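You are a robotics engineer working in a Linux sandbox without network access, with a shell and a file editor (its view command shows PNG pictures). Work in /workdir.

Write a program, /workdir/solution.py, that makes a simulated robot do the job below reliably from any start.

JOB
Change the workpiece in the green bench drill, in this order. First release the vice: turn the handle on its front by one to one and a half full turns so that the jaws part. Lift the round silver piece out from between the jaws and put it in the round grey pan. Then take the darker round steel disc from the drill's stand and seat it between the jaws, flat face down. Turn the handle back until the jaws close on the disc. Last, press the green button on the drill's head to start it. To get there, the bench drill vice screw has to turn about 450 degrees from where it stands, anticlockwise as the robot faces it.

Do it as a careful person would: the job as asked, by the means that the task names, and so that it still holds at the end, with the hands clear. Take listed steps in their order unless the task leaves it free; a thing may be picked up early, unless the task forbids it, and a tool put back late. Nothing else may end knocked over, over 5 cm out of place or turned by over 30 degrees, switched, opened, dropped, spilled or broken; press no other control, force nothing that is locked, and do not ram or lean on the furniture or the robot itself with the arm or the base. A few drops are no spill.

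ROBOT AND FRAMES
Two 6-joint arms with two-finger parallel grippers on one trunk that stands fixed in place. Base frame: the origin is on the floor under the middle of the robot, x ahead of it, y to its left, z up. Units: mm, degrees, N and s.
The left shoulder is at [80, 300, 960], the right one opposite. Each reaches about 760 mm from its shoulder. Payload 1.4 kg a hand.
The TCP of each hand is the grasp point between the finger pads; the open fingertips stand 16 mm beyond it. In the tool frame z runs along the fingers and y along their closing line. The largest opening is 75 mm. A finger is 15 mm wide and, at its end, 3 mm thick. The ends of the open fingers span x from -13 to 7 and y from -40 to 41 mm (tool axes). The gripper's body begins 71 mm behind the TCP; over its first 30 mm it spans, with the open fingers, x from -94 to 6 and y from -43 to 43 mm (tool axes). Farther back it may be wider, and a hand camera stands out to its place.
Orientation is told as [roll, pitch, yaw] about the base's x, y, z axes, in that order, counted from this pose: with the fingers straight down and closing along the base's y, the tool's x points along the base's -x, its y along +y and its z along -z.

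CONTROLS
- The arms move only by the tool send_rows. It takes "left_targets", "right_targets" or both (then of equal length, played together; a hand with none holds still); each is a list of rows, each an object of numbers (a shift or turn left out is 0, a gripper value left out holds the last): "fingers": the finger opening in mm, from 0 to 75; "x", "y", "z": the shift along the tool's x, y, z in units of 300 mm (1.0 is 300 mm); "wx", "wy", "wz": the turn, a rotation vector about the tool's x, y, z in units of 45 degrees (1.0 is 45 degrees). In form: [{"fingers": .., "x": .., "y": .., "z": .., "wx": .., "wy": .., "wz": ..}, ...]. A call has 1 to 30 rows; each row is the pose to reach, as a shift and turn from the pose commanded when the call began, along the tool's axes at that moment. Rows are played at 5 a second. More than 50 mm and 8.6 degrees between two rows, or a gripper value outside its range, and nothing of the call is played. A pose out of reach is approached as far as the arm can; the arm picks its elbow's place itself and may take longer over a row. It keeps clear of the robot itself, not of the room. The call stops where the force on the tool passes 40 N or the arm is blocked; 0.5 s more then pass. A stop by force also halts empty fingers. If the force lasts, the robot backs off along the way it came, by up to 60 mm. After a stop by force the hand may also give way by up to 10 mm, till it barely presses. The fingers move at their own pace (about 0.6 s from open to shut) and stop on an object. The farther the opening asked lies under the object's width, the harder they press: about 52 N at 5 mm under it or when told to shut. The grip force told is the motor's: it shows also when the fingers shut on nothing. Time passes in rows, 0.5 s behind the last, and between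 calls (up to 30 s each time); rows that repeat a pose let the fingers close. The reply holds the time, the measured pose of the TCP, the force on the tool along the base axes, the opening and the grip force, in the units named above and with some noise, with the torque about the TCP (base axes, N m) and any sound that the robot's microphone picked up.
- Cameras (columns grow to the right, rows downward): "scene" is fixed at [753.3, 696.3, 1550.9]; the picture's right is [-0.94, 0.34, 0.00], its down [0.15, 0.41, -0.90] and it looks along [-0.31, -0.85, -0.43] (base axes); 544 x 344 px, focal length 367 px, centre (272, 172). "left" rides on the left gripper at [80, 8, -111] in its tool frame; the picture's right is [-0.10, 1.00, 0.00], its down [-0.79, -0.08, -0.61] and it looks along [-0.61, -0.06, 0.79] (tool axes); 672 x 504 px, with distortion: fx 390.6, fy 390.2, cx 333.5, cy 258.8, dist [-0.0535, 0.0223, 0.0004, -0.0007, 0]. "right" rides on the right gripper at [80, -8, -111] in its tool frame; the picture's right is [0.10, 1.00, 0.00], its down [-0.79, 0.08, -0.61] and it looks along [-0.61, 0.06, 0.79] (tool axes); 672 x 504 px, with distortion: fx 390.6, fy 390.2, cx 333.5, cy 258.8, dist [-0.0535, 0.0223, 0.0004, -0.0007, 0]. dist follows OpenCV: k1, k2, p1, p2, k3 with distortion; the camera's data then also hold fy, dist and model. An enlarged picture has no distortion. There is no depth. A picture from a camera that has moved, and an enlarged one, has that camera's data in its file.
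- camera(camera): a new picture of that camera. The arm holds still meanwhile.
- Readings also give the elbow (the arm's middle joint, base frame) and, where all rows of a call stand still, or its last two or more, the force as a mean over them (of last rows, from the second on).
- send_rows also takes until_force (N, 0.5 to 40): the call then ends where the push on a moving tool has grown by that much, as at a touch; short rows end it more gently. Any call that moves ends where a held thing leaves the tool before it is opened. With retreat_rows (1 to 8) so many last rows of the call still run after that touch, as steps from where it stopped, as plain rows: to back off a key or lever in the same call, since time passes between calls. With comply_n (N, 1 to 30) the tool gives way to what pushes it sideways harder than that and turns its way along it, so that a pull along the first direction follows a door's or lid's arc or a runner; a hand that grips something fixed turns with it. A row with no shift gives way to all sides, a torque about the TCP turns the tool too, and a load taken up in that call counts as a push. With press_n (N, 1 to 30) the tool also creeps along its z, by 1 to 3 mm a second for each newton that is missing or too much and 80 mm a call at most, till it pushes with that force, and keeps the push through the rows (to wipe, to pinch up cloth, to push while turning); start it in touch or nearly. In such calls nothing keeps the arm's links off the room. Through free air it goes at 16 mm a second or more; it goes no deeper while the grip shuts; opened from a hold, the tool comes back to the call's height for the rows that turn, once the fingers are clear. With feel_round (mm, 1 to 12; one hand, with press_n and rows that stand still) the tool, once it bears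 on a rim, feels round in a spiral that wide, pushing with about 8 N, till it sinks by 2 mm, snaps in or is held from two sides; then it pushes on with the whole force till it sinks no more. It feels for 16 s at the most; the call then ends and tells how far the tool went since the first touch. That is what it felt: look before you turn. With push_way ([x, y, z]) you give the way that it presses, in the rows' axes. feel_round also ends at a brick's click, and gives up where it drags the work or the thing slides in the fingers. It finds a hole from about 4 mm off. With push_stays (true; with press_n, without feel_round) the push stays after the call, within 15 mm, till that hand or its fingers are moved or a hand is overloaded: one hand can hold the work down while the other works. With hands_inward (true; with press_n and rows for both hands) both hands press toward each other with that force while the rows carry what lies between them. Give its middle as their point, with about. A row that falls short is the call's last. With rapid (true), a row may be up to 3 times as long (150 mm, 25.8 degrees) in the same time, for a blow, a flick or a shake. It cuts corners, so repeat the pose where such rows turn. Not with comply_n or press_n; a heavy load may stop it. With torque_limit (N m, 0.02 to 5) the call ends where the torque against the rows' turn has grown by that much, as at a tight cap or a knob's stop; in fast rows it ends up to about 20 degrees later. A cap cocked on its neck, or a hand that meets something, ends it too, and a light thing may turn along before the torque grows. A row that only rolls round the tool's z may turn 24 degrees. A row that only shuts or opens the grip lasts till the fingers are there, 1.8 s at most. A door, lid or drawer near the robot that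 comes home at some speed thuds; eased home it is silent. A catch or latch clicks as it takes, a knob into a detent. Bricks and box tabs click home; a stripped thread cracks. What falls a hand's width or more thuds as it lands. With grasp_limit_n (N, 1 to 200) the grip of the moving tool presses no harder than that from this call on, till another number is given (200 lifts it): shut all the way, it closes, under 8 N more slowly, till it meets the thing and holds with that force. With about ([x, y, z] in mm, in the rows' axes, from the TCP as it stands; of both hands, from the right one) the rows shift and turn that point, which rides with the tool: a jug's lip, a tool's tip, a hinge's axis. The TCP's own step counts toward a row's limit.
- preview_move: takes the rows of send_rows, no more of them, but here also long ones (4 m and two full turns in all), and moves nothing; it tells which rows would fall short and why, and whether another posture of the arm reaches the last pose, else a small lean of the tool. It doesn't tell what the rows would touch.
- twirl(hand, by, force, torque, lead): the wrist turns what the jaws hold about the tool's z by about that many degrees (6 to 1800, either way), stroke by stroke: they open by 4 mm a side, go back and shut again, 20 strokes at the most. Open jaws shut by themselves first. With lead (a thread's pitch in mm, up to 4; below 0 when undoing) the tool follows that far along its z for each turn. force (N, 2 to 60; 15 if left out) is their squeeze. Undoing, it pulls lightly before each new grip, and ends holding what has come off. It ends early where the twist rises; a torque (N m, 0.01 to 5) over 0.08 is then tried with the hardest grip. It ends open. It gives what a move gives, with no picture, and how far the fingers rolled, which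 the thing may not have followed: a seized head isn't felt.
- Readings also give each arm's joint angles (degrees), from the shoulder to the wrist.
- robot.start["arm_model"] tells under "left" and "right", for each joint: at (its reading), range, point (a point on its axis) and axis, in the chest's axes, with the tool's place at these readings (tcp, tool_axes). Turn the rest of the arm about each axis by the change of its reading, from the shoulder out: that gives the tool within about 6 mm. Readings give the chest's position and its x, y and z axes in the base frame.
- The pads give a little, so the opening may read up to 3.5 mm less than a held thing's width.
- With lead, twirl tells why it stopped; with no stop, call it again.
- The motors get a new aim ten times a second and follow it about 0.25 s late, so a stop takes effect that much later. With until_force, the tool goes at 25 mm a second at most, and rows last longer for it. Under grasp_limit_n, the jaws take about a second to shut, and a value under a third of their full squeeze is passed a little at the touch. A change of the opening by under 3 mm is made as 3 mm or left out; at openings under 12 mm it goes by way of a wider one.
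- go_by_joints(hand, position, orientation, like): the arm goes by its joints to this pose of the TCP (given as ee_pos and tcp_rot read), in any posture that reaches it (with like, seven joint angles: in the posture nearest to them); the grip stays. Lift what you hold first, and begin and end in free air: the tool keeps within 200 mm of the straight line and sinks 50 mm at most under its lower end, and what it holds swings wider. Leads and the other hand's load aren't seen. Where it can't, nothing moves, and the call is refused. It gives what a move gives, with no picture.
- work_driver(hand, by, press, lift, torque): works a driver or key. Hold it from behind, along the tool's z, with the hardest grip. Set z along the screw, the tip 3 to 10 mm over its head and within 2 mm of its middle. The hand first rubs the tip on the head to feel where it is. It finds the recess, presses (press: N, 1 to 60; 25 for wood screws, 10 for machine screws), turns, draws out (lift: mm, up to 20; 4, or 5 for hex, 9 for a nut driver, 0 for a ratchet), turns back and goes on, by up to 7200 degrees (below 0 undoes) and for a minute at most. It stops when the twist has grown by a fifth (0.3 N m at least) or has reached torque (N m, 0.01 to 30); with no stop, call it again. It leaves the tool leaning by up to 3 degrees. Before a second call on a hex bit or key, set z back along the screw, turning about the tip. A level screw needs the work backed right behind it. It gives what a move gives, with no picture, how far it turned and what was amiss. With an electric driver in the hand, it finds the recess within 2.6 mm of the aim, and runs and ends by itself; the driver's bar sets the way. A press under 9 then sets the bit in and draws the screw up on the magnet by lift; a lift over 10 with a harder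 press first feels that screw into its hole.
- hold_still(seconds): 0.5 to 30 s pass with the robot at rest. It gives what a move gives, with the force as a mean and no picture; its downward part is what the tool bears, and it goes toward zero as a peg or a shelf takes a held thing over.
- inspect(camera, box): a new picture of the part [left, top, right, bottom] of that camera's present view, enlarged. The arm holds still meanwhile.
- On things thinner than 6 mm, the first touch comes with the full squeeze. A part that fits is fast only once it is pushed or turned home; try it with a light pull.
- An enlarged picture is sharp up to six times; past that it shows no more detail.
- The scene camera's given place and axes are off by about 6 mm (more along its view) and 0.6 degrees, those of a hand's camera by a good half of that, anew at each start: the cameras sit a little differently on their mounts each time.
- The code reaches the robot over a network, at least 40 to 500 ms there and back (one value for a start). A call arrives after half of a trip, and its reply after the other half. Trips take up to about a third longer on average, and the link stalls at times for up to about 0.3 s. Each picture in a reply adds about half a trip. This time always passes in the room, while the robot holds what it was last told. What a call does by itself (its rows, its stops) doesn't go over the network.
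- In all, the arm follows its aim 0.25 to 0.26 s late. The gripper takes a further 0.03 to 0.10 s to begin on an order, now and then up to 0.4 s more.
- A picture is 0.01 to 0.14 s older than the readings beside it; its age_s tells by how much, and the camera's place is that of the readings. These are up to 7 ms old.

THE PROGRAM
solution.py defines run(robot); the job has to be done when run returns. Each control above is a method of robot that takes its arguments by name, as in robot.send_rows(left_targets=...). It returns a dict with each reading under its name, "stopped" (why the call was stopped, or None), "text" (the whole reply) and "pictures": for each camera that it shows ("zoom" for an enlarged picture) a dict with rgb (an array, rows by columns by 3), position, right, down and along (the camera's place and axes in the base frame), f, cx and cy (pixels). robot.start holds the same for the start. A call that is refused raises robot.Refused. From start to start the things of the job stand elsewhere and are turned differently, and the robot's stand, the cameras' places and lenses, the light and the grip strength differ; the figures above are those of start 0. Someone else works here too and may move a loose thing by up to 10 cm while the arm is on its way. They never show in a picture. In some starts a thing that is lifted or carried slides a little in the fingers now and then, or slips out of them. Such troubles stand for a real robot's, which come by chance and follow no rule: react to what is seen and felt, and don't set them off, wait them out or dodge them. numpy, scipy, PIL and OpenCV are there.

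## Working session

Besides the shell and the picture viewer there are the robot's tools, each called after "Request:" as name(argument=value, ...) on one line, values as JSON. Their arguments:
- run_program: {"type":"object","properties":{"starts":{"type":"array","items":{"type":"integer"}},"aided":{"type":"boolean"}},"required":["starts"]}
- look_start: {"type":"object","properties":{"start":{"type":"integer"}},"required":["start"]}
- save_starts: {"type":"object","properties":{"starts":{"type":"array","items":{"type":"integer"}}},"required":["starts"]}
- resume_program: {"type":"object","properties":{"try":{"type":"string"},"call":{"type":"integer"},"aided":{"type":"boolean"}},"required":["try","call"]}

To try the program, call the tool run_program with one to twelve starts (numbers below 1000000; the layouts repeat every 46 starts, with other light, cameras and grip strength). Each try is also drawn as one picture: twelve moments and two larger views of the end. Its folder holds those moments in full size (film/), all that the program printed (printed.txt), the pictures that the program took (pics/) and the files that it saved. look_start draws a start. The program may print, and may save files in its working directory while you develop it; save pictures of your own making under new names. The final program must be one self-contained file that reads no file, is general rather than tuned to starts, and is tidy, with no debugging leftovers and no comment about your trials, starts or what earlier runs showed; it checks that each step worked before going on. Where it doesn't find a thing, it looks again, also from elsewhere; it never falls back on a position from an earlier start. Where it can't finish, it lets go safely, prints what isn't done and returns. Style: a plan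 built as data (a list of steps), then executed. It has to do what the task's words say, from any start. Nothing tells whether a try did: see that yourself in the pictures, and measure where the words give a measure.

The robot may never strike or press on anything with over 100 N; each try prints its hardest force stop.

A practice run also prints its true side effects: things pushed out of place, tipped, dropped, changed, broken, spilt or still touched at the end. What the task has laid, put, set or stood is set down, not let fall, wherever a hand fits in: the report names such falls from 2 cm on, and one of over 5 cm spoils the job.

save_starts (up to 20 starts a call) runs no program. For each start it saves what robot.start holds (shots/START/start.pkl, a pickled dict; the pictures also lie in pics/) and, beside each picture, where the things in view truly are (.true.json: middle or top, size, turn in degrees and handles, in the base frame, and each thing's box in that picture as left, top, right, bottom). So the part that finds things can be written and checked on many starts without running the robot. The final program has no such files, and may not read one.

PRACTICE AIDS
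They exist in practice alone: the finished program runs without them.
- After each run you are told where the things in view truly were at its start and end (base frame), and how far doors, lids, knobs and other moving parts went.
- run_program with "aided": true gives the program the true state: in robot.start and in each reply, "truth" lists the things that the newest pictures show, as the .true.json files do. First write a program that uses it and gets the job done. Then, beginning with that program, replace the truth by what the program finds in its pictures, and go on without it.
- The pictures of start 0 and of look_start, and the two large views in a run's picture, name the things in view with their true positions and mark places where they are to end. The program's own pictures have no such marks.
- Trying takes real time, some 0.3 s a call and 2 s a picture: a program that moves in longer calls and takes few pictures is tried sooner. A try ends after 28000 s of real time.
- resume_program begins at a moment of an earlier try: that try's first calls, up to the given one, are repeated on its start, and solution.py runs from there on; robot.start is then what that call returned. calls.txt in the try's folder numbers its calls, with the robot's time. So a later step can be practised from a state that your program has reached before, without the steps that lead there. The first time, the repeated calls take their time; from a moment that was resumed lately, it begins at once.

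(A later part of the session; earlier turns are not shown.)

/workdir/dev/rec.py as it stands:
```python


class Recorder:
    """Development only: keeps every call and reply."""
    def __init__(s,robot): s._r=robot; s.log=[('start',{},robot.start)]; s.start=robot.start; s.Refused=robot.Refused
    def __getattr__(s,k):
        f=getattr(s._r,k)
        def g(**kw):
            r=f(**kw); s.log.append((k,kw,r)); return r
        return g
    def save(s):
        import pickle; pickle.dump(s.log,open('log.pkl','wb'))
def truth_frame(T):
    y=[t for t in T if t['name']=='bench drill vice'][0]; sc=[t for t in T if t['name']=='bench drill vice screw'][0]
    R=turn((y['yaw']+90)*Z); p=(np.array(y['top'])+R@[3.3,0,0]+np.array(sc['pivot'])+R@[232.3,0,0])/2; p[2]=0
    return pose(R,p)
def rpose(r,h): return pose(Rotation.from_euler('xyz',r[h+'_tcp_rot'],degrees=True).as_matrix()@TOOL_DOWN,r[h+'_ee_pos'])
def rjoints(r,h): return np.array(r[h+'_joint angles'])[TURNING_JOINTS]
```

```bash
cd /workdir && cat src/50_control.py src/60_bench.py
```

```text
# ---------------------------------------------------------------- moving and looking with one arm

DEAD_BAND = np.array([0.15, 0.5, 0.42, 0.45, 0.33, 0.25])   # degrees by which friction holds each joint back
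# An arm's errors: where the drill stands (6), what its joints read (6), how its hand sits on the wrist (6).
ARM_ERROR = np.array([13, 13, 2, 0.3, 0.3, 0.8] + [1.5] * 6 + [2, 2, 2, 1.2, 1.2, 1.2])
ARM_DRIFT = np.array([0] * 6 + [0.12] * 6 + [0.6, 0.6, 0.6, 0.1, 0.1, 0.1])
SEEDS = np.array([(0, 50, 60, 0, 90, 0), (0, 20, 120, -40, 90, 0)], float)
WIDE_OPEN = 75.0
FAST, LADEN, STEADY, GENTLE = (30, 6), (20, 4), (10, 3), (4, 1.5)   # millimetres and degrees a row


class Setback(Exception):
    """Something did not go as planned."""


class Arm:
    """An arm with its camera. Its poses are true ones in the drill's frame, as far as its looks have taught it."""

    def __init__(self, robot, name, random):
        self.robot, self.name, self.random = robot, name, random
        self.kinematics = Kinematics(robot.start, name)
        self.lead, self.held = np.zeros(6), None
        self.read(robot.start)
        self.goal = self.aim = self.last_look = self.joints
        view = View(robot.start['pictures'][name])
        self.stated_mount = inverse(view.pose) @ self.kinematics.chain(self.joints)[0]
        fingers = hand_solids(self.opening)
        fit = align([view], lambda values: [moved(fingers, nudge(values) @ self.stated_mount)],
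                    lambda solid: solid.name == 'finger', [3, 3, 3.5, 0.3, 0.3, 0.3], None, (24, 16, 8, 4, 3))
        self.mount = nudge(fit.values) @ self.stated_mount
        self.camera = inverse(self.mount)[:3, 3]

    def start_from(self, drill):
        self.to_drill, self.calibrated = inverse(drill), False
        self.learn(np.zeros(len(ARM_ERROR)), np.diag(ARM_ERROR ** 2))

    def learn(self, errors, doubt):
        self.errors, self.doubt = errors, doubt
        self.frame, self.seat = nudge(errors[:6], HUB / (2, 1, 1)) @ self.to_drill, nudge(errors[12:])

    def read(self, reply):
        rotation = Rotation.from_euler('xyz', reply[self.name + '_tcp_rot'], degrees=True).as_matrix()
        self.joints = np.array(reply[self.name + '_joint angles'])[TURNING_JOINTS]
        self.refine(pose(rotation @ TOOL_DOWN, reply[self.name + '_ee_pos']))
        self.opening = reply[self.name + '_gripper_width']
        self.reply = reply

    def refine(self, stated_tool):
        joints = self.kinematics.solve(stated_tool, self.joints, spare=-10)
        self.joints = self.joints if joints is None else joints

    def rebase(self, share=1.0):
        """In free air: go on from where the arm is, and take a share of its miss as a lasting one."""
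        self.goal, self.aim = self.joints, self.aim + share * (self.joints - self.goal)

    def chain(self, joints):
        tool, points, axes = self.kinematics.chain(joints + self.errors[6:12])
        return self.frame @ tool @ self.seat, carry(self.frame, points), axes @ self.frame[:3, :3].T

    def tool(self):
        return self.chain(self.joints)[0]

    def force(self):
        return self.frame[:3, :3] @ self.reply[self.name + '_contact_force']

    def solids(self):
        return arm_solids(self.chain(self.joints), self.opening, self.camera)

    def hand(self):
        """Spheres that cover the hand and what it holds, in the tool's frame."""
        load = [] if self.held is None else [[(*self.held.centre, 25)]]
        return np.concatenate([hand_spheres(self.opening, self.camera)] + load)

    def spheres(self, joints, hand):
        """The arm's spheres in a posture, with those of the hand given in the tool's frame."""
        chain = self.chain(joints)
        return np.r_[np.c_[carry(chain[0], hand[:, :3]), hand[:, 3]], link_spheres(chain)]

    def postures(self, poses, near=None, spare=3.0):
        """A posture for each of the poses, each following on the last; None if one is out of reach."""
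        for seed in SEEDS if near is None else [near]:
            found = [seed]
            for target in poses:
                found.append(self.kinematics.solve(target, found[-1], self.chain, spare))
                if found[-1] is None:
                    break
            else:
                return found[1:]
        return None

    def send(self, rows, **options):
        try:
            reply = self.robot.send_rows(**{self.name + '_targets': rows}, **options)
        except self.robot.Refused as refusal:
            raise Setback(f'a move was refused: {refusal}')
        self.read(reply)
        if reply['stopped']:
            self.goal, self.aim, self.lead = self.joints, self.joints, np.zeros(6)
        return reply['stopped']

    def follow(self, postures, **options):
        """Go through the postures, one a row, leading each joint by its friction."""
        aims = [self.kinematics.chain(self.aim)[0]]
        for posture in postures:
            self.lead = np.clip(self.lead + 3 * (posture - self.goal), -DEAD_BAND, DEAD_BAND)
            self.goal, self.aim = posture, posture + self.lead
            aims += between(aims[-1], self.kinematics.chain(self.aim)[0], 45, 8)
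        for first in range(1, len(aims), 30):
            steps = [inverse(aims[first - 1]) @ aim for aim in aims[first:first + 30]]
            rows = [np.r_[step[:3, 3] / 300, turn_vector(step[:3, :3]) / 45].tolist() for step in steps]
            stopped = self.send([dict(zip(('x', 'y', 'z', 'wx', 'wy', 'wz'), row)) for row in rows], **options)
            if stopped:
                raise Setback(f'the {self.name} arm was stopped: {stopped}')

    def sweep(self, way, pace):
        """Go straight, by the joints, from each posture of the way to the next."""
        postures, last = [], self.chain(way[0])[0]
        for start, end in zip(way, way[1:]):
            fine = np.linspace(start, end, int(np.abs(end - start).max() / 0.25) + 2)[1:]
            for number, posture in enumerate(fine, 1):
                tool = self.chain(posture)[0]
                if number == len(fine) or len(between(last, tool, *pace)) > 1:
                    postures.append(posture)
                    last = tool
        self.follow(postures)

    def glide(self, poses, pace):
        """Go straight from where the tool is aimed through each of the poses."""
        corners = [self.chain(self.goal)[0]] + list(poses)
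        postures = self.postures([step for pair in zip(corners, corners[1:]) for step in between(*pair, *pace)], self.goal, 0.5)
        if postures is None:
            raise Setback(f'the {self.name} arm cannot follow its way')
        self.follow(postures)

    def settle(self, target, tolerance):
        """In free air: bring the tool within so many millimetres of the target. Tells what is left."""
        for _ in range(8):
            if np.linalg.norm(self.tool()[:3, 3] - target[:3, 3]) < tolerance:
                break
            self.rebase()
            self.glide([target], STEADY)
        return np.linalg.norm(self.tool()[:3, 3] - target[:3, 3])

    def relax(self):
        """Stop pressing on whatever the hand touches."""
        self.sweep([self.goal, self.joints], STEADY)

    def fingers(self, opening):
        self.send([{'fingers': opening}])
        return self.opening

    def look(self, solids, blockers):
        """Take a picture, and learn the arm's errors from how the drill lies in it."""
        view = View(self.robot.camera(camera=self.name)['pictures'][self.name])
        self.refine(view.pose @ self.stated_mount)
        travel = min(1.0, 0.1 + np.abs(self.joints - self.last_look).max() / 30)
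        errors, doubt, self.last_look = self.errors, self.doubt + np.diag(ARM_DRIFT ** 2) * travel, self.joints
        expected, columns = self.mount @ inverse(self.tool()), []
        for step in np.eye(len(errors)) * 0.01:
            self.learn(errors + step, doubt)
            change = self.mount @ inverse(self.tool()) @ inverse(expected)
            columns.append(np.r_[change[:3, 3], turn_vector(change[:3, :3])] / 0.01)
        jacobian = np.array(columns).T
        spread = jacobian @ doubt @ jacobian.T
        hand = moved(hand_solids(self.opening), self.mount) + moved(blockers, expected)
        load = [] if self.held is None else [self.held.moved(self.mount)]
        fit = lock_on(view, moved(solids, expected), hand + load, is_matched, spread, self.random)
        self.learn(errors, doubt)
        sure = fit.support > 0.25 and fit.count > 80
        if sure:
            self.calibrated = True
            gain = doubt @ jacobian.T @ np.linalg.inv(spread)
            self.learn(errors + gain @ fit.values, doubt - gain @ (spread - fit.covariance) @ gain.T)
        return Sight(view, self.mount @ inverse(self.tool()), hand, sure)


# ---------------------------------------------------------------- what is known of the work

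LOOSE = dict(PIECES, pan=PAN)
CRANK_PARTS = {solid.name for solid in CRANK}
# Loose things may be anywhere on the stand, so the arms travel above this layer.
CLUTTER = Solid('clutter', 'plain', block((-400, 400), (-235, 235), (730, 812))).moved(STAND_POSE)


class Bench:
    """The vice's state and the places of the loose things (the middle of each foot), in the drill's frame."""

    def __init__(self):
        self.crank = self.crank_at_start = None
        self.places = {}

    def turned(self):
        return 0.0 if self.crank is None else self.crank - self.crank_at_start

    def travel(self):
        return self.turned() * SCREW_LEAD / 360

    def gap(self):
        return FIXED_FACE - SLIDING_FACE + self.travel()

    def solids(self, without=()):
        solids = DRILL + SURROUNDINGS + moved(SLIDING_JAW, shift(-self.travel() * X))
        if self.crank is not None:
            solids += moved(CRANK, crank_pose(self.crank))
        for name, place in self.places.items():
            solids += moved(PAN_WALL if name == 'pan' else [PIECES[name]], shift(place))
        return [solid for solid in solids if solid.name not in without]

    def spots(self, site):
        """Where a piece may be stood at a site, best first."""
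        if site == 'jaws':
            return [np.array([FIXED_FACE - self.gap() / 2, 0, SEAT])]
        if site == 'deck':
            return [np.array([-114 - self.travel(), 0, DECK])]
        middle = np.r_[self.places['pan'][:2], PAN_FLOOR]
        outward = unit((middle - HUB * (0.75, 0, 0)) * (1, 1, 0))
        return [middle, middle + 12 * outward] + [middle + 24 * turn(angle * Z) @ outward for angle in (0, -45, 45)]

    def site(self, name):
        return {SEAT: 'jaws', DECK: 'deck', PAN_FLOOR: 'pan'}.get(self.places[name][2], 'stand')

    def resting_places(self, name):
        """Every place where a thing could be standing."""
        stand = carry(STAND_POSE, grid(np.arange(-396, 200, 4), np.arange(-232, 236, 4), [STAND_TOP]))
        radius = LOOSE[name].points[:, 0].max()
        places = [stand[(stand[:, 0] < -100 - radius) | (abs(stand[:, 1]) > 112 + radius)]]
        if name != 'pan':
            plate = grid(np.arange(-96, 130, 4), np.arange(-108, 110, 4), [BASE_TOP])
            places += [plate[np.hypot(plate[:, 0] + 40, plate[:, 1]) > 95],
                       grid(np.arange(-168, -70, 3) - self.travel(), np.arange(-42, 43, 3), [DECK]),
                       grid(np.arange(FIXED_FACE - self.gap() + 20, FIXED_FACE - 18.5, 2), np.arange(-42, 43, 2), [SEAT])]
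            if 'pan' in self.places:
                middle, floor = self.places['pan'], grid(np.arange(-45, 46, 3), np.arange(-45, 46, 3), [PAN_FLOOR - STAND_TOP])
                places[0] = places[0][np.linalg.norm(places[0] - middle, axis=1) > 80]
                places.append(middle + floor[np.hypot(floor[:, 0], floor[:, 1]) < 46])
        places = np.concatenate(places)
        for other in set(PIECES) & set(self.places) - {name}:
            places = places[np.linalg.norm(places - self.places[other], axis=1) > 36]
        return places

    def search(self, sight, name, near=None, within=0.0):
        """Candidates [(merit, place)] for a thing in a sight, best first."""
        places = self.resting_places(name)
        if near is not None:
            places = places[np.linalg.norm(places - near, axis=1) < within]
        return sight.search(LOOSE[name], self.solids(without={name}), places) if len(places) else []

    def measure_crank(self, sight, within):
        """Find the crank's angle within so many degrees of the one expected. Tells how well it was seen."""
        others, expected = self.solids(without=CRANK_PARTS), self.crank or 0.0
        angles, rest, field = expected + np.arange(-within, within + 1, 5.0), sight.scene(others), sight.view.edge_field(2)
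        scores = []
        for angle in angles:
            solids = moved(CRANK, sight.to_camera @ crank_pose(angle)) + rest
            outline = Outline(sight.view, solids, lambda solid: solid.name in CRANK_PARTS, 3)
            scores.append(outline.scores(sight.view, field, solids, [np.eye(4)])[0] if len(outline.owner) else 0.0)
        fits = [(angle, sight.fit(lambda values: moved(CRANK, shift(values[1:]) @ crank_pose(angle + values[0])), others, [5, 1, 1, 1]))
                for angle in angles[best_apart(angles[:, None], scores, 14, 3)]]
        angle, fit = max(fits, key=lambda entry: entry[1].support * entry[1].count ** 0.5)
        if fit.support > 0.25 and fit.count > 15:
            self.crank = angle + fit.values[0]
            return fit
        return None
```

```bash
cd /workdir && cat src/70_worker.py
```

```text
# ---------------------------------------------------------------- getting about and finding things

GAZE = turn(-22 * Y) @ Z                # a line of sight past the fingertips, in the tool's frame
VICE = np.array([-110.0, 0.0, 915.0])
SEEN = 0.3                              # the least merit of a thing that is really there


class Cell:
    """Both arms at the bench: planning their ways, and looking for things."""

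    def __init__(self, robot):
        self.robot, self.random = robot, np.random.default_rng(0)
        self.bench, self.arms, self.active, self.setbacks = Bench(), [], None, 0

    def choose(self, options, complaint):
        """The best of (merit, arm, ...) options. After setbacks, chance has a say, so that tries differ."""
        options = list(options)
        if not options:
            raise Setback(complaint)
        return max(options, key=lambda option: option[0] + 4 * (option[1] is self.active)
                   + 3 * min(self.setbacks, 3) * self.random.random())[1:]

    def obstacles(self, arm, without=(), clutter=False):
        """What the arm has to keep clear of while the other one is at rest."""
        resting = [solid for other in self.arms if other is not arm
                   for solid in arm_solids(other.chain(other.kinematics.home), WIDE_OPEN, other.camera)]
        return Obstacles(self.bench.solids(without) + moved(TRUNK, arm.frame) + resting + [CLUTTER] * clutter)

    def travel(self, arm, goal):
        """Bring the arm to a posture by a free way, after the other has gone to rest."""
        if self.active not in (None, arm):
            self.rest()
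        self.active = arm
        obstacles, hand = self.obstacles(arm, clutter=True), arm.hand()
        ends = [(end, obstacles.clearance(arm.spheres(end, hand))) for end in (arm.joints, goal)]

        def free(joints):
            needed = min([margin] + [room - 1.5 + 1.5 * np.abs(joints - end).max() for end, room in ends])
            return obstacles.clearance(arm.spheres(joints, hand)) >= needed

        for margin in (25, 14) if arm.calibrated else (55, 40):
            way = find_way(arm.joints, goal, free, arm.kinematics.low + 6, arm.kinematics.high - 6, self.random)
            if way:
                arm.rebase(0.3)
                return arm.sweep(way, FAST if arm.held is None else LADEN)
        raise Setback(f'the {arm.name} arm has no free way')

    def rest(self):
        if self.active:
            self.travel(self.active, self.active.kinematics.home)
        self.active = None

    def look(self, arm):
        others = [solid for other in self.arms if other is not arm for solid in other.solids()]
        return arm.look(self.bench.solids(), others)

    def viewpoints(self, arm, target, distance, without):
        """Options (merit, arm, posture) from which the arm's camera sees the target."""
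        obstacles, hand, solids = self.obstacles(arm, clutter=True), arm.hand(), self.bench.solids(without)
        marks = lathe(target, Z, [(0, 18), (-8, 18)], 6)
        for azimuth, tilt in grid(np.arange(-120, 121, 20), np.arange(0, 61, 15)):
            axes = tool_axes(azimuth, tilt)
            eye = target - distance * axes @ GAZE
            postures = arm.postures([pose(axes, eye - axes @ arm.camera)], spare=8)
            if postures and obstacles.clearance(arm.spheres(postures[0], hand)) > (25 if arm.calibrated else 55):
                share = np.mean(cast(solids, eye, unit(marks - eye))[1] > np.linalg.norm(marks - eye, axis=1) - 5)
                merit = 30 * share + 15 * unit(VICE - eye) @ axes @ GAZE + 20 * min(0.7, -(axes @ GAZE)[2])
                yield merit - np.abs(postures[0] - arm.joints).mean() / 5, arm, postures[0]

    def view(self, target, without=(), arms=None, distance=290):
        """Take a camera to where it sees the target, and look."""
        arm, posture = self.choose((option for arm in arms or self.arms for option in self.viewpoints(arm, target, distance, without)),
                                   'there is nowhere to look from')
        self.travel(arm, posture)
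        return self.look(arm)

    def calibrate(self, arm):
        """Have the arm learn where the drill is, unless it knows."""
        if not arm.calibrated:
            self.view(VICE, CRANK_PARTS, [arm], 340)
        if not arm.calibrated:
            raise Setback(f'the {arm.name} hand does not see the drill')

    def overview(self):
        """An enlarged view of the stand from the fixed camera."""
        region = self.scene.view.project(carry(self.scene.to_camera, block((-400, -50), (-220, 180), (STAND_TOP, JAW_TOP))))
        low, high = np.clip([region.min(0), region.max(0)], 0, self.scene.view.size)
        zoom = View(self.robot.inspect(camera='scene', box=[int(edge) for edge in (*low, *high)])['pictures']['zoom'])
        robot = [solid for arm in self.arms for solid in arm.solids()] + moved(TRUNK, self.arms[0].frame)
        return Sight(zoom, self.scene.to_camera, moved(robot, self.scene.to_camera))

    def leads(self, name):
        """Places worth a look for a thing: where it was, where the fixed camera may see it, then all around."""
        if name in self.bench.places:
            yield self.bench.places.pop(name)
        self.rest()
        for _, place in self.bench.search(self.overview(), name)[:2]:
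            yield place
        for x, y in ((-290, 0), (-220, 130), (-260, -150), (-40, 190), (-40, -190)):
            yield np.array([x, y, STAND_TOP])
        yield np.array([-60.0, 0.0, SEAT])

    def locate(self, name):
        """Find a loose thing with a hand's camera, and note its place."""
        top = LOOSE[name].points[:, 2].max() * Z
        for lead in self.leads(name):
            found = self.bench.search(self.view(lead + top, {name}), name)
            if found and found[0][0] > SEEN and np.linalg.norm(found[0][1] - lead) > 25:
                lead = found[0][1]
                found = self.bench.search(self.view(lead + top, {name}), name, lead, 25)
            if found and found[0][0] > SEEN:
                self.bench.places[name] = found[0][1]
                return found[0][1]
        raise Setback(f'the {name} is nowhere to be seen')

    def survey(self):
        """Find the drill, its handle and the loose things."""
        self.rest()
        picture = self.robot.camera(camera='scene') if self.setbacks else self.robot.start
        view, robot = View(picture['pictures']['scene']), list(TRUNK)
        for name in ('left', 'right'):
            kinematics = Kinematics(self.robot.start, name)
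            robot += arm_solids(kinematics.chain(kinematics.home), WIDE_OPEN, (80, 0, -111))
        fit, drill = find_drill(view, robot)[0]
        if fit.support < 0.25:
            raise Setback('the drill is not in view')
        self.scene = Sight(view, nudge(fit.values) @ inverse(view.pose) @ drill, [])
        self.arms = self.arms or [Arm(self.robot, name, self.random) for name in ('left', 'right')]
        for arm in self.arms:
            arm.start_from(drill)
        self.bench, sight = Bench(), self.overview()
        self.bench.places['silver piece'] = self.bench.spots('jaws')[0]
        for name in ('pan', 'steel disc'):
            for merit, place in self.bench.search(sight, name)[:1]:
                self.bench.places[name] = place
        for arm in self.arms:
            self.calibrate(arm)
        sight = self.view(HUB, CRANK_PARTS, distance=260)
        self.bench.crank_at_start = 0.0
        if not self.bench.measure_crank(sight, 180):
            raise Setback('the handle of the vice is not in view')
        self.bench.crank_at_start = self.bench.crank
```

```bash
cd /workdir && cat src/80_skills.py src/90_plan.py; cat build.sh; ls dev tools runs
```

```text
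# ---------------------------------------------------------------- the work

PEG = HUB + (-28, 0, CRANK_RADIUS)      # where the peg is thickest, with the crank upright
PEG_IN_HAND = np.array([-3.0, 0.0, 2.0])
AXIS_IN_HAND = np.array([0.5, 0.0, 5.0])
FINGERTIP = np.array([(FINGER_EDGE, 0, FINGER_END), (-5.5, 0, FINGER_END)])
OPEN_FOR_PEG, OPEN_FOR_PIECE = 42.0, 58.0
RIMS = {SEAT: JAW_TOP, PAN_FLOOR: STAND_TOP + 40}
ON_THE_JAWS = 925.5                     # fingertips aimed this low rest lightly on the jaws


def peg_grip(angle, tilt, roll):
    """The tool's pose on the peg with the crank at an angle; roll is about the screw, counted like that angle."""
    axes = turn(-roll * X) @ tool_axes(0, tilt)
    return pose(axes, carry(crank_pose(angle), PEG) - axes @ PEG_IN_HAND)


def drawn_back(tool, distance):
    return tool @ shift(-distance * Z)


def piece_grip(name, tilt, depth):
    """The tool's pose in the frame of a standing piece, with the fingertips so deep below its top."""
    axes = tool_axes(0, tilt)
    position = -axes @ AXIS_IN_HAND
    position[2] = PIECE_HEIGHT[name] - depth - (FINGERTIP @ axes[2]).min()
    return pose(axes, position)


def with_tips_at(tool, height):
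    return shift((height - carry(tool, FINGERTIP)[:, 2].min()) * Z) @ tool


def way_in(grip, place, azimuth, back, up):
    """Tool poses that lead to a grip on a piece at a place: waiting, over the rim around it, and there."""
    there = pose(turn(azimuth * Z), place) @ grip
    over = shift((RIMS.get(place[2], place[2]) - place[2] + 10) * Z) @ there
    if place[2] == SEAT:
        there = with_tips_at(there, JAW_TOP + 4)
    return shift(turn(azimuth * Z) @ (-back, 0, up)) @ over, over, there


class Worker(Cell):
    """The steps of the job."""

    def __init__(self, robot):
        super().__init__(robot)
        self.way_out, self.grip = [], None

    def back_out(self):
        way, self.way_out = self.way_out, []
        if way:
            self.active.glide(way, STEADY)

    def strokes(self, arm, by):
        """Options (merit, arm, tilt, roll, degrees) for turning the crank with one grip, by at most so much."""
        obstacles, hand = self.obstacles(arm, CRANK_PARTS | {'hub', 'neck'}, True), hand_spheres(OPEN_FOR_PEG, arm.camera)
        start, turns = self.bench.crank, np.linspace(0, by, int(abs(by) // 10) + 2)
        for tilt, roll in grid((85, 70, 55), np.arange(-100, 41, 20) * np.sign(by)):
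            posture, room = None, 30.0
            for number, degrees in enumerate(turns):
                grip = peg_grip(start + degrees, tilt, roll + degrees)
                postures = arm.postures([drawn_back(grip, 60), grip], posture, spare=7)
                room = postures and min([room] + [obstacles.clearance(arm.spheres(joints, hand)) for joints in postures])
                if not postures or room < 8:
                    break
                posture = postures[1]
                if number:
                    yield abs(degrees) / 4 + room / 3 + tilt / 15, arm, tilt, roll, degrees

    def crank_in_hand(self, arm):
        """The crank's angle as the hand on its peg tells it."""
        _, y, z = carry(arm.tool(), PEG_IN_HAND) - HUB
        return self.bench.crank + wrap(np.degrees(np.arctan2(y, z)) - self.bench.crank)

    def stroke(self, by):
        """Take the peg, turn the crank by as much of the angle as one grip allows, and let go. Tells if it stalled."""
        bench = self.bench
        arm, tilt, roll, degrees = self.choose((option for arm in self.arms for option in self.strokes(arm, np.clip(by, -200, 200))),
                                               'the handle is out of reach')
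        self.travel(arm, arm.postures([drawn_back(peg_grip(bench.crank, tilt, roll), 60)])[0])
        arm.fingers(OPEN_FOR_PEG)
        if not bench.measure_crank(self.look(arm), 20):
            raise Setback('the handle is not where it should be')
        start = bench.crank
        grip = peg_grip(start, tilt, roll)
        arm.settle(drawn_back(grip, 50), 4.0)
        self.way_out = [drawn_back(grip, 60)]
        arm.glide([grip], STEADY)
        arm.settle(grip, 2.0)
        if not 10 < arm.fingers(0.0) < 22:
            raise Setback('the fingers missed the handle')
        offset, stalled = self.crank_in_hand(arm) - start, False
        for part in np.array_split(np.linspace(0, degrees, int(abs(degrees) // 5) + 2)[1:], int(abs(degrees) // 30) + 1):
            arm.follow(arm.postures([peg_grip(start + step, tilt, roll + step) for step in part], arm.goal, 0.5))
            bench.crank = self.crank_in_hand(arm) - offset
            stalled = abs(start + part[-1] - bench.crank) > 20
            if stalled:
                break
        arm.relax()
        arm.fingers(OPEN_FOR_PEG)
        self.way_out = [drawn_back(arm.tool(), 60)]
        self.back_out()
        bench.measure_crank(self.look(arm), 40)
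        return stalled

    def open_vice(self, least, most):
        """Turn the handle anticlockwise until it is between so many degrees from where it stood."""
        while self.bench.turned() < least:
            if self.stroke((least + most) / 2 - self.bench.turned()):
                raise Setback('the handle does not turn')

    def close_vice(self):
        """Turn the handle clockwise until the jaws stop it, which has to be at the width of the disc."""
        while self.bench.gap() > 2 * PIECE_RADIUS - 2.5:
            if self.stroke(-200):
                break
        if abs(self.bench.gap() - 2 * PIECE_RADIUS) > 2:
            raise Setback('the jaws did not stop at the disc')

    def approaches(self, arm, name, grip, place):
        """Options (merit, arm, place, (azimuth, back, up)) for reaching a piece at a place with a grip."""
        near, far = self.obstacles(arm, {name}), self.obstacles(arm, clutter=True)
        hand = hand_spheres(OPEN_FOR_PIECE, arm.camera)
        fine = np.r_[(hand[:, 3] < 5), np.zeros(len(link_spheres(arm.chain(arm.joints))), bool)]
        piece = np.c_[carry(inverse(grip), lathe((0, 0, 0), Z, [(6, 18), (PIECE_HEIGHT[name], 18)], 12)), np.full(24, 2)]

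        def room(joints):
            spheres = arm.spheres(joints, hand)
            return min(near.clearance(spheres[~fine]) - 3, 3 * near.clearance(spheres[fine]) + 3)

        for azimuth in np.arange(-165, 181, 15):
            _, over, there = way_in(grip, place, azimuth, 0, 0)
            postures = arm.postures([there, over], spare=4)
            inner = min(map(room, postures)) if postures else 0
            for back, up in ((45, 5), (0, 60), (60, 60), (100, 50)) if inner > 0 else ():
                outer = arm.postures(between(over, way_in(grip, place, azimuth, back, up)[0], 25, 10), postures[1], 4)
                if outer:
                    passage = min(min(room(joints), 3 * near.clearance(arm.spheres(joints, piece)[:24])) for joints in outer)
                    waiting = far.clearance(arm.spheres(outer[-1], np.r_[hand, piece]))
                    spare = np.minimum(postures[0] - arm.kinematics.low, arm.kinematics.high - postures[0]).min()
                    if min(passage, waiting) > 0:
                        yield min(inner, passage, 20) + min(waiting, 20) / 4 + min(spare, 20) / 4, arm, place, (azimuth, back, up)

    def transfers(self, name, site):
        """Options (merit, arm, grip, route, site) for taking a piece so that it can be put down at a site."""
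        level = 'jaws' in (site, self.bench.site(name))
        for arm, tilt in itertools.product(self.arms, (80, 75, 70, 85) if level else (30, 15, 0, 42, 52, -20)):
            grip = piece_grip(name, tilt, 9 if level else 15.5)
            take = max(self.approaches(arm, name, grip, self.bench.places[name]), default=None, key=lambda option: option[0])
            put = take and max(self.placings(arm, name, grip, site), default=None, key=lambda option: option[0])
            if put:
                yield min(take[0], put[0]) + (take[0] + put[0]) / 10 - abs(tilt - 80) * 0.7 * level, arm, grip, take[3], site

    def placings(self, arm, name, grip, site):
        for rank, spot in enumerate(self.bench.spots(site)):
            for merit, *rest in self.approaches(arm, name, grip, spot):
                yield merit - 3 * min(rank, 2), *rest

    def pick(self, arm, name, grip, route):
        """Take a piece and lift it clear."""
        bench = self.bench
        self.travel(arm, arm.postures(way_in(grip, bench.places[name], *route)[::-1])[-1])
        arm.fingers(OPEN_FOR_PIECE)
        sight = self.look(arm)
        if bench.site(name) != 'jaws':
            found = bench.search(sight, name, bench.places[name], 12)
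            if not found or found[0][0] < SEEN:
                raise Setback(f'the {name} is no longer where it was')
            bench.places[name] = found[0][1]
        place = bench.places[name]
        waiting, over, there = way_in(grip, place, *route)
        arm.settle(waiting, 3.5)
        self.way_out = [over, waiting]
        arm.glide([over, there], STEADY)
        arm.settle(there, 1.5)
        if bench.site(name) == 'jaws':
            arm.glide([with_tips_at(there, ON_THE_JAWS)], GENTLE)
        if abs(arm.fingers(0.0) - 39) > 4:
            raise Setback(f'the fingers missed the {name}')
        self.grip = grip
        arm.held = PIECES[name].moved(inverse(grip))
        del bench.places[name]
        arm.glide(self.way_out[:1], GENTLE)
        self.way_out = [waiting]
        self.back_out()

    def examine(self, arm):
        """Look, and see how the piece sits in the fingers."""
        sight, name = self.look(arm), arm.held.name
        centre = shift(arm.held.centre)
        fit = lock_on(sight.view, [arm.held.moved(arm.mount)], sight.blockers, lambda solid: solid.name == name,
                      np.diag(np.square([3, 0.7, 3, 0.7, 4, 0.7])), self.random, arm.mount @ centre)
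        if fit.support > 0.25:
            self.grip = self.grip @ centre @ inverse(nudge(fit.values)) @ inverse(centre)
            arm.held = PIECES[name].moved(inverse(self.grip))
        return sight

    def put(self, arm, site):
        """Stand the piece in the hand at a site, and let go."""
        bench, name = self.bench, arm.held.name
        self.examine(arm)
        _, spot, route = self.choose(self.placings(arm, name, self.grip, site), f'the {name} cannot be put down at the {site}')
        self.travel(arm, arm.postures(way_in(self.grip, spot, *route)[::-1])[-1])
        sight = self.examine(arm)
        if site == 'pan':
            found = bench.search(sight, 'pan', bench.places['pan'], 12)
            if not found or found[0][0] < SEEN:
                raise Setback('the pan is no longer where it was')
        waiting, over, _ = way_in(self.grip, spot, *route)
        there = pose(turn(route[0] * Z), spot) @ self.grip
        ready = shift(-5 * Z) @ over if site == 'jaws' else shift(6 * Z) @ there
        arm.settle(waiting, 3.5)
        self.way_out = [over, waiting]
        arm.glide([over, ready], STEADY)
        arm.settle(ready, 1.0 if site == 'jaws' else 2.0)
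        arm.glide([with_tips_at(there, ON_THE_JAWS) if site == 'jaws' else shift(-2 * Z) @ there], GENTLE)
        arm.fingers(OPEN_FOR_PIECE)
        arm.held, bench.places[name] = None, spot
        self.back_out()

    def bring(self, name, site):
        """Bring a piece to a site. The jaws are reached with a level hand and the stand with a steep one,
        so on the way the piece is stood on the vice's back and taken anew."""
        for _ in range(3):
            self.locate(name)
            if self.bench.site(name) == site:
                return
            direct = self.bench.site(name) == 'deck' or 'jaws' not in (site, self.bench.site(name))
            if direct and site == 'pan':
                self.locate('pan')
            arm, grip, route, stage = self.choose(self.transfers(name, site if direct else 'deck'), f'the {name} is out of reach')
            self.pick(arm, name, grip, route)
            self.put(arm, stage)
        raise Setback(f'the {name} does not stay where it is put')

    def presses(self, arm):
        """Options (merit, arm, tool) with the shut fingertips on the start button."""
        obstacles, hand = self.obstacles(arm), hand_spheres(0.0, arm.camera)
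        for azimuth, tilt, roll in grid((0, -15, 15, -30, 30), (90, 100, 110, 120), (0, -45, 45)):
            axes = tool_axes(azimuth, tilt, roll)
            tool = pose(axes, BUTTON - axes @ FINGERTIP.mean(0))
            postures = arm.postures([shift(along * X) @ tool for along in (-60, -15, 15)], spare=2)
            room = postures and obstacles.clearance(arm.spheres(postures[1], hand))
            if postures and room > 8:
                spare = np.minimum(postures[2] - arm.kinematics.low, arm.kinematics.high - postures[2]).min()
                yield min(room, 12) + min(spare, 30) / 2 + 60 * axes[0, 2] - abs(roll) / 20, arm, tool

    def press_start(self):
        """Press the green button."""
        arm, tool = self.choose((option for arm in self.arms for option in self.presses(arm)), 'the start button is out of reach')
        waiting = shift(-60 * X) @ tool
        self.travel(arm, arm.postures([waiting])[0])
        arm.fingers(0.0)
        self.look(arm)
        arm.settle(waiting, 3.5)
        self.way_out = [waiting]
        arm.glide([shift(-8 * X) @ tool], STEADY)
        arm.settle(shift(-8 * X) @ tool, 1.5)
        for depth in (0, 3, 6, 9, 12):
            arm.glide([shift(depth * X) @ tool], GENTLE)
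        self.back_out()
        self.look(arm)


# ---------------------------------------------------------------- the plan

ATTEMPTS = 6
PLAN = [
    ('find the drill and the things around it', Worker.survey, ()),
    ('release the vice', Worker.open_vice, (440, 530)),
    ('put the silver piece in the pan', Worker.bring, ('silver piece', 'pan')),
    ('seat the steel disc between the jaws', Worker.bring, ('steel disc', 'jaws')),
    ('close the jaws on the disc', Worker.close_vice, ()),
    ('start the drill', Worker.press_start, ()),
    ('draw the hands back', Worker.rest, ()),
]


def run(robot):
    worker = Worker(robot)
    for number, (what, step, arguments) in enumerate(PLAN):
        step(worker, *arguments)
        print('done:', what)
#!/bin/bash
# ./build.sh -> final ; ./build.sh dev/eN.py -> traced development build
cd /workdir
if [ -z "$1" ]; then cat src/*.py > solution.py; else cat src/*.py dev/rec.py dev/trace.py $1 > solution.py; fi
python -c "import ast;ast.parse(open('solution.py').read())"
dev:
base.py
cal1.py
cal2.py
cal3.py
cal4.py
cal5.py
e1.py
e2.py
e3.py
e4.py
e5.py
err1.py
err2.py
fake.py
fric.py
fric2.py
fric3.py
full.py
model0.py
plan1.py
plan2.py
rec.py
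t_scene.py
t_search.py
trace.py

runs:
002_start1
005_start0
005_start31
005_start33
006_start0
007_start7
008_start1
008_start12
008_start27
008_start30
008_start39
009_start0
009_start8
010_start0
011_start0
012_start0

tools:
feas.py
grid.py
load.py
looks.py
mont.py
plot.py
tab.py
vis.py
```

```bash
cd /workdir && cat dev/rec.py dev/trace.py dev/full.py dev/fake.py dev/plan1.py tools/looks.py tools/load.py tools/mont.py; ls runs/012_start0 runs/012_start0/film | head -40
```

```text
class Recorder:
    """Development only: keeps every call and reply."""
    def __init__(s,robot): s._r=robot; s.log=[('start',{},robot.start)]; s.start=robot.start; s.Refused=robot.Refused
    def __getattr__(s,k):
        f=getattr(s._r,k)
        def g(**kw):
            r=f(**kw); s.log.append((k,kw,r)); return r
        return g
    def save(s):
        import pickle; pickle.dump(s.log,open('log.pkl','wb'))
def truth_frame(T):
    y=[t for t in T if t['name']=='bench drill vice'][0]; sc=[t for t in T if t['name']=='bench drill vice screw'][0]
    R=turn((y['yaw']+90)*Z); p=(np.array(y['top'])+R@[3.3,0,0]+np.array(sc['pivot'])+R@[232.3,0,0])/2; p[2]=0
    return pose(R,p)
def rpose(r,h): return pose(Rotation.from_euler('xyz',r[h+'_tcp_rot'],degrees=True).as_matrix()@TOOL_DOWN,r[h+'_ee_pos'])
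def rjoints(r,h): return np.array(r[h+'_joint angles'])[TURNING_JOINTS]


# ---- development only: traces of calls with the truth beside them
import pickle, time, functools
np.set_printoptions(suppress=True, linewidth=170, precision=1)
class Tr:
    lines=[]; truth=None; looks=[]; t0=time.time(); n=0; depth=0
def note(*a):
    Tr.lines.append(f'[{Tr.n}] '+' '.join(str(round(float(x),2)) if isinstance(x,(float,np.floating)) else str(x) for x in a))
class Spy:
    def __init__(s,robot):
        s._r=robot; s.start=robot.start; s.Refused=robot.Refused; s.log=[]; Tr.truth={}; s.take(robot.start)
        Tr.D=truth_frame(robot.start['truth']) if robot.start.get('truth') else None
    def take(s,r):
        for t in r.get('truth') or []:
            if 'centre' in t: Tr.truth[t['name']]=t
    def __getattr__(s,k):
        f=getattr(s._r,k)
        def g(**kw):
            r=f(**kw); Tr.n+=1; s.take(r); s.log.append((k,kw,{a:b for a,b in r.items() if a not in('pictures',)}))
            extra=[l for l in r['text'].split('\n') if l and not l.startswith(('t:','left_','right_','chest','left joints','right joints'))] if k=='send_rows' else []
            if extra or r['stopped']: note('   TEXT',extra,r['stopped'])
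            return r
        return g
def tplace(name):
    t=Tr.truth.get({'silver piece':'aluminium billet','steel disc':'steel billet','pan':'drip pan'}[name])
    if t is None or Tr.D is None: return None
    p=carry(inverse(Tr.D),t['centre']); p[2]=t['foot_top_z'][0]; return p,t['tilt']
def tcrank():
    t=Tr.truth.get('bench drill vice screw'); return None if t is None else round(469.4-t['now'],1)
def hook(cls,name,after):
    f=getattr(cls,name)
    @functools.wraps(f)
    def g(*a,**k):
        r=f(*a,**k); after(r,*a,**k); return r
    setattr(cls,name,g)
_pc=lock_on
def lock_on(view,solids,blockers,wanted,*a):
    fit=_pc(view,solids,blockers,wanted,*a); Tr.fit=fit
    if wanted is not is_matched: note('in hand',fit.support,fit.count,fit.values)
    return fit
def _look(r,arm,solids,blockers):
    f=Tr.fit; note(f'look#{len(Tr.looks)}',arm.name,'sup',f.support,f.count,'nudge',f.values,'tool',arm.tool()[:3,3])
    Tr.looks.append(dict(rgb=r.view.rgb.astype('u1'),focal=r.view.focal,middle=r.view.middle,to_camera=r.to_camera,mount=arm.mount,opening=arm.opening,crank=Tr.w.bench.crank,crank0=Tr.w.bench.crank_at_start,
        places=dict(Tr.w.bench.places),held=None if arm.held is None else (arm.held.name,arm.held.points),arm=arm.name,n=Tr.n,truth={k:tplace(k) for k in LOOSE},tcrank=tcrank(),tool=arm.tool()))
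hook(Arm,'look',_look)
hook(Arm,'fingers',lambda r,arm,o:note('fingers',o,'->',r,'tool',arm.tool()[:3,3],'F',arm.force()))
hook(Arm,'settle',lambda r,arm,t,tol:note('settle',r,arm.tool()[:3,3]-t[:3,3]))
hook(Arm,'follow',lambda r,arm,p,**k:note('  follow',len(p),'miss',arm.tool()[:3,3]-arm.chain(arm.goal)[0][:3,3],'dq',arm.joints-arm.goal,'F',arm.force(),*(('crank',Tr.w.crank_in_hand(arm),tcrank()) if 10<arm.opening<22 else (arm.opening,tplace(arm.held.name),'believed',carry(arm.tool()@inverse(Tr.w.grip),(0,0,0))) if arm.held else ())))
hook(Bench,'measure_crank',lambda r,b,s,w:note('crank',b.crank,'true',tcrank(),r and (round(r.support,2),r.count,r.values)))
hook(Bench,'search',lambda r,b,s,name,*a,**k:note('search',name,[(round(float(m),2),p.round(1).tolist()) for m,p in r[:3]],'true',tplace(name)))
hook(Cell,'choose',lambda r,c,o,t:note('choose',r[0].name,*[np.round(x,1) if isinstance(x,(float,np.ndarray)) and np.size(x)<7 else type(x).__name__ for x in r[1:]]))
hook(Cell,'__init__',lambda r,c,robot:setattr(Tr,'w',c))
def traced(body):
    def run(robot):
        spy=Spy(robot)
        try: body(spy)
        except Exception:
            import traceback; note(traceback.format_exc()); print(traceback.format_exc()[-400:])
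        finally:
            note('real time',time.time()-Tr.t0,'cpu',time.process_time())
            open('trace.txt','w').write('\n'.join(Tr.lines)+'\n'); pickle.dump(spy.log,open('log.pkl','wb'))
            for l in Tr.looks: l['rgb']=cv2.imencode('.jpg',l['rgb'],[1,97])[1]
            pickle.dump(Tr.looks,open('looks.pkl','wb'))
    return run
_print=print
def print(*a): note('PRINT',*a)
run=traced(run)
# planning only: a robot that moves perfectly and a Worker that knows the truth
exec(open('/workdir/tools/load.py').read())
np.set_printoptions(precision=0)
class FakeRobot:
    class Refused(Exception): pass
    def __init__(s,n): s.start=pickle.load(open(f'/workdir/shots/{n}/start.pkl','rb'))
def true_place(s,name,D):
    t=[t for t in things(s) if t['name']==name and 'centre' in t][0]; p=carry(inverse(D),t['centre']); p[2]=t['foot_top_z'][0]; return p
def fake(n):
    r=FakeRobot(n); w=Worker(r); D=drill(n)
    w.arms=[Arm(r,h,w.random) for h in('left','right')]
    for a in w.arms: a.start_from(D); a.calibrated=True
    b=w.bench; b.crank=b.crank_at_start=19.4
    b.places={k:true_place(n,v,D) for k,v in{'silver piece':'aluminium billet','steel disc':'steel billet','pan':'drip pan'}.items()}
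    return w
exec(open('/workdir/dev/fake.py').read())
def best(o):
    o=list(o)
    if not o: return 'NONE'
    m=max(o,key=lambda x:x[0]); tilt=round(np.degrees(np.arctan2(m[2][0,2],-m[2][2,2])))
    return f'{m[1].name[0]}{m[0]:.0f} t{tilt} {tuple(int(x) for x in m[3])}'
for n in [int(a) for a in sys.argv[1:]]:
    w=fake(n); b=w.bench; t=time.time(); b.crank+=470; out=[]
    out.append(best(w.transfers('silver piece','deck'))); b.places['silver piece']=b.spots('deck')[0]
    out.append(best(w.transfers('silver piece','pan'))); b.places['silver piece']=b.spots('pan')[0]
    out.append(best(w.transfers('steel disc','deck'))); d=b.places['steel disc']; b.places['steel disc']=b.spots('deck')[0]
    out.append(best(w.transfers('steel disc','jaws')))
    p=[o for a in w.arms for o in w.presses(a)]; p=max(p,key=lambda x:x[0]) if p else None
    print(n,'pan',b.places['pan'][:2],'disc',d[:2],' | '.join(out),'btn',p and (p[1].name[0],round(p[0]),(p[2][:3,2]*100)),round(time.time()-t),flush=True)
exec(open('/workdir/tools/load.py').read())
def load_looks(run):
    L=pickle.load(open(glob.glob(f'/workdir/runs/{run}*/looks.pkl')[0],'rb'))
    for l in L:
        v=View.__new__(View); v.rgb=cv2.imdecode(l['rgb'],1).astype('f4'); v.focal=l['focal']; v.middle=l['middle']; v.size=np.array(v.rgb.shape[1::-1])
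        b=Bench(); b.crank=l['crank']; b.crank_at_start=l['crank0']; b.places=dict(l['places'])
        l['view']=v; l['bench']=b; l['sight']=Sight(v,l['to_camera'],moved(hand_solids(l['opening']),l['mount']))
    return L
def show(l,k=1.,over=True,truth=False,box=None):
    b=l['bench']; S=b.solids()
    if truth:
        S=b.solids(without=set(LOOSE))+[LOOSE[n].moved(shift(t[0])) for n,t in l['truth'].items() if t is not None]
    S=l['sight'].scene(S)
    if l['held']: S=S+[Solid(l['held'][0],'shiny',l['held'][1]).moved(l['mount'])]
    im=draw(l['view'],S,(lambda s:s.name not in('stand','feed lever','motor','post','palm')) if over else (lambda s:False),k,5)
    return im if box is None else im[int(box[1]*k):int(box[3]*k),int(box[0]*k):int(box[2]*k)]
if __name__=='__main__' and len(sys.argv)>2 and sys.argv[0].endswith('looks.py'):
    L=load_looks(sys.argv[1]); a=sys.argv[2:]; flags=[x for x in a if x.startswith('-')]; idx=[int(x) for x in a if not x.startswith('-')]
    k=1. if len(idx)<=4 else .7
    mont([show(L[i],k,'-n' not in flags,'-t' in flags) for i in idx],'/workdir/v/a.png',2 if len(idx)<=4 else 3,1,idx)
import glob,sys,time
for _f in sorted(glob.glob('/workdir/src/*.py'))+['/workdir/dev/rec.py','/workdir/tools/vis.py']: exec(compile(open(_f).read(),_f,'exec'))
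np.set_printoptions(suppress=True,linewidth=170)
import sys,cv2,numpy as np
def mont(files,out,cols=3,scale=1.0,labels=None):
    ims=[]
    for i,f in enumerate(files):
        im=cv2.imread(f) if isinstance(f,str) else f
        im=cv2.resize(im,None,fx=scale,fy=scale,interpolation=cv2.INTER_AREA if scale<1 else cv2.INTER_CUBIC)
        if labels: cv2.putText(im,str(labels[i]),(4,16),cv2.FONT_HERSHEY_SIMPLEX,0.55,(0,255,255),2)
        ims.append(im)
    h=max(i.shape[0] for i in ims); w=max(i.shape[1] for i in ims)
    rows=(len(ims)+cols-1)//cols
    M=np.zeros((rows*h,cols*w,3),np.uint8)
    for k,im in enumerate(ims):
        r,c=divmod(k,cols); M[r*h:r*h+im.shape[0],c*w:c*w+im.shape[1]]=im
    cv2.imwrite(out,M)
if __name__=='__main__':
    out=sys.argv[1]; cols=int(sys.argv[2]); sc=float(sys.argv[3]); fs=sys.argv[4:]
    mont(fs,out,cols,sc,[ '/'.join(x for x in f.split('/') if x not in('pics','runs','shots'))[-34:] for f in fs])
runs/012_start0:
calls.txt
film
film.png
log.pkl
looks.pkl
pics
printed.txt
solution.py
trace.txt

runs/012_start0/film:
00_0s.png
01_19s.png
02_31s.png
03_52s.png
04_68s.png
05_82s.png
06_99s.png
07_116s.png
08_138s.png
09_166s.png
10_185s.png
11_218s.png
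```

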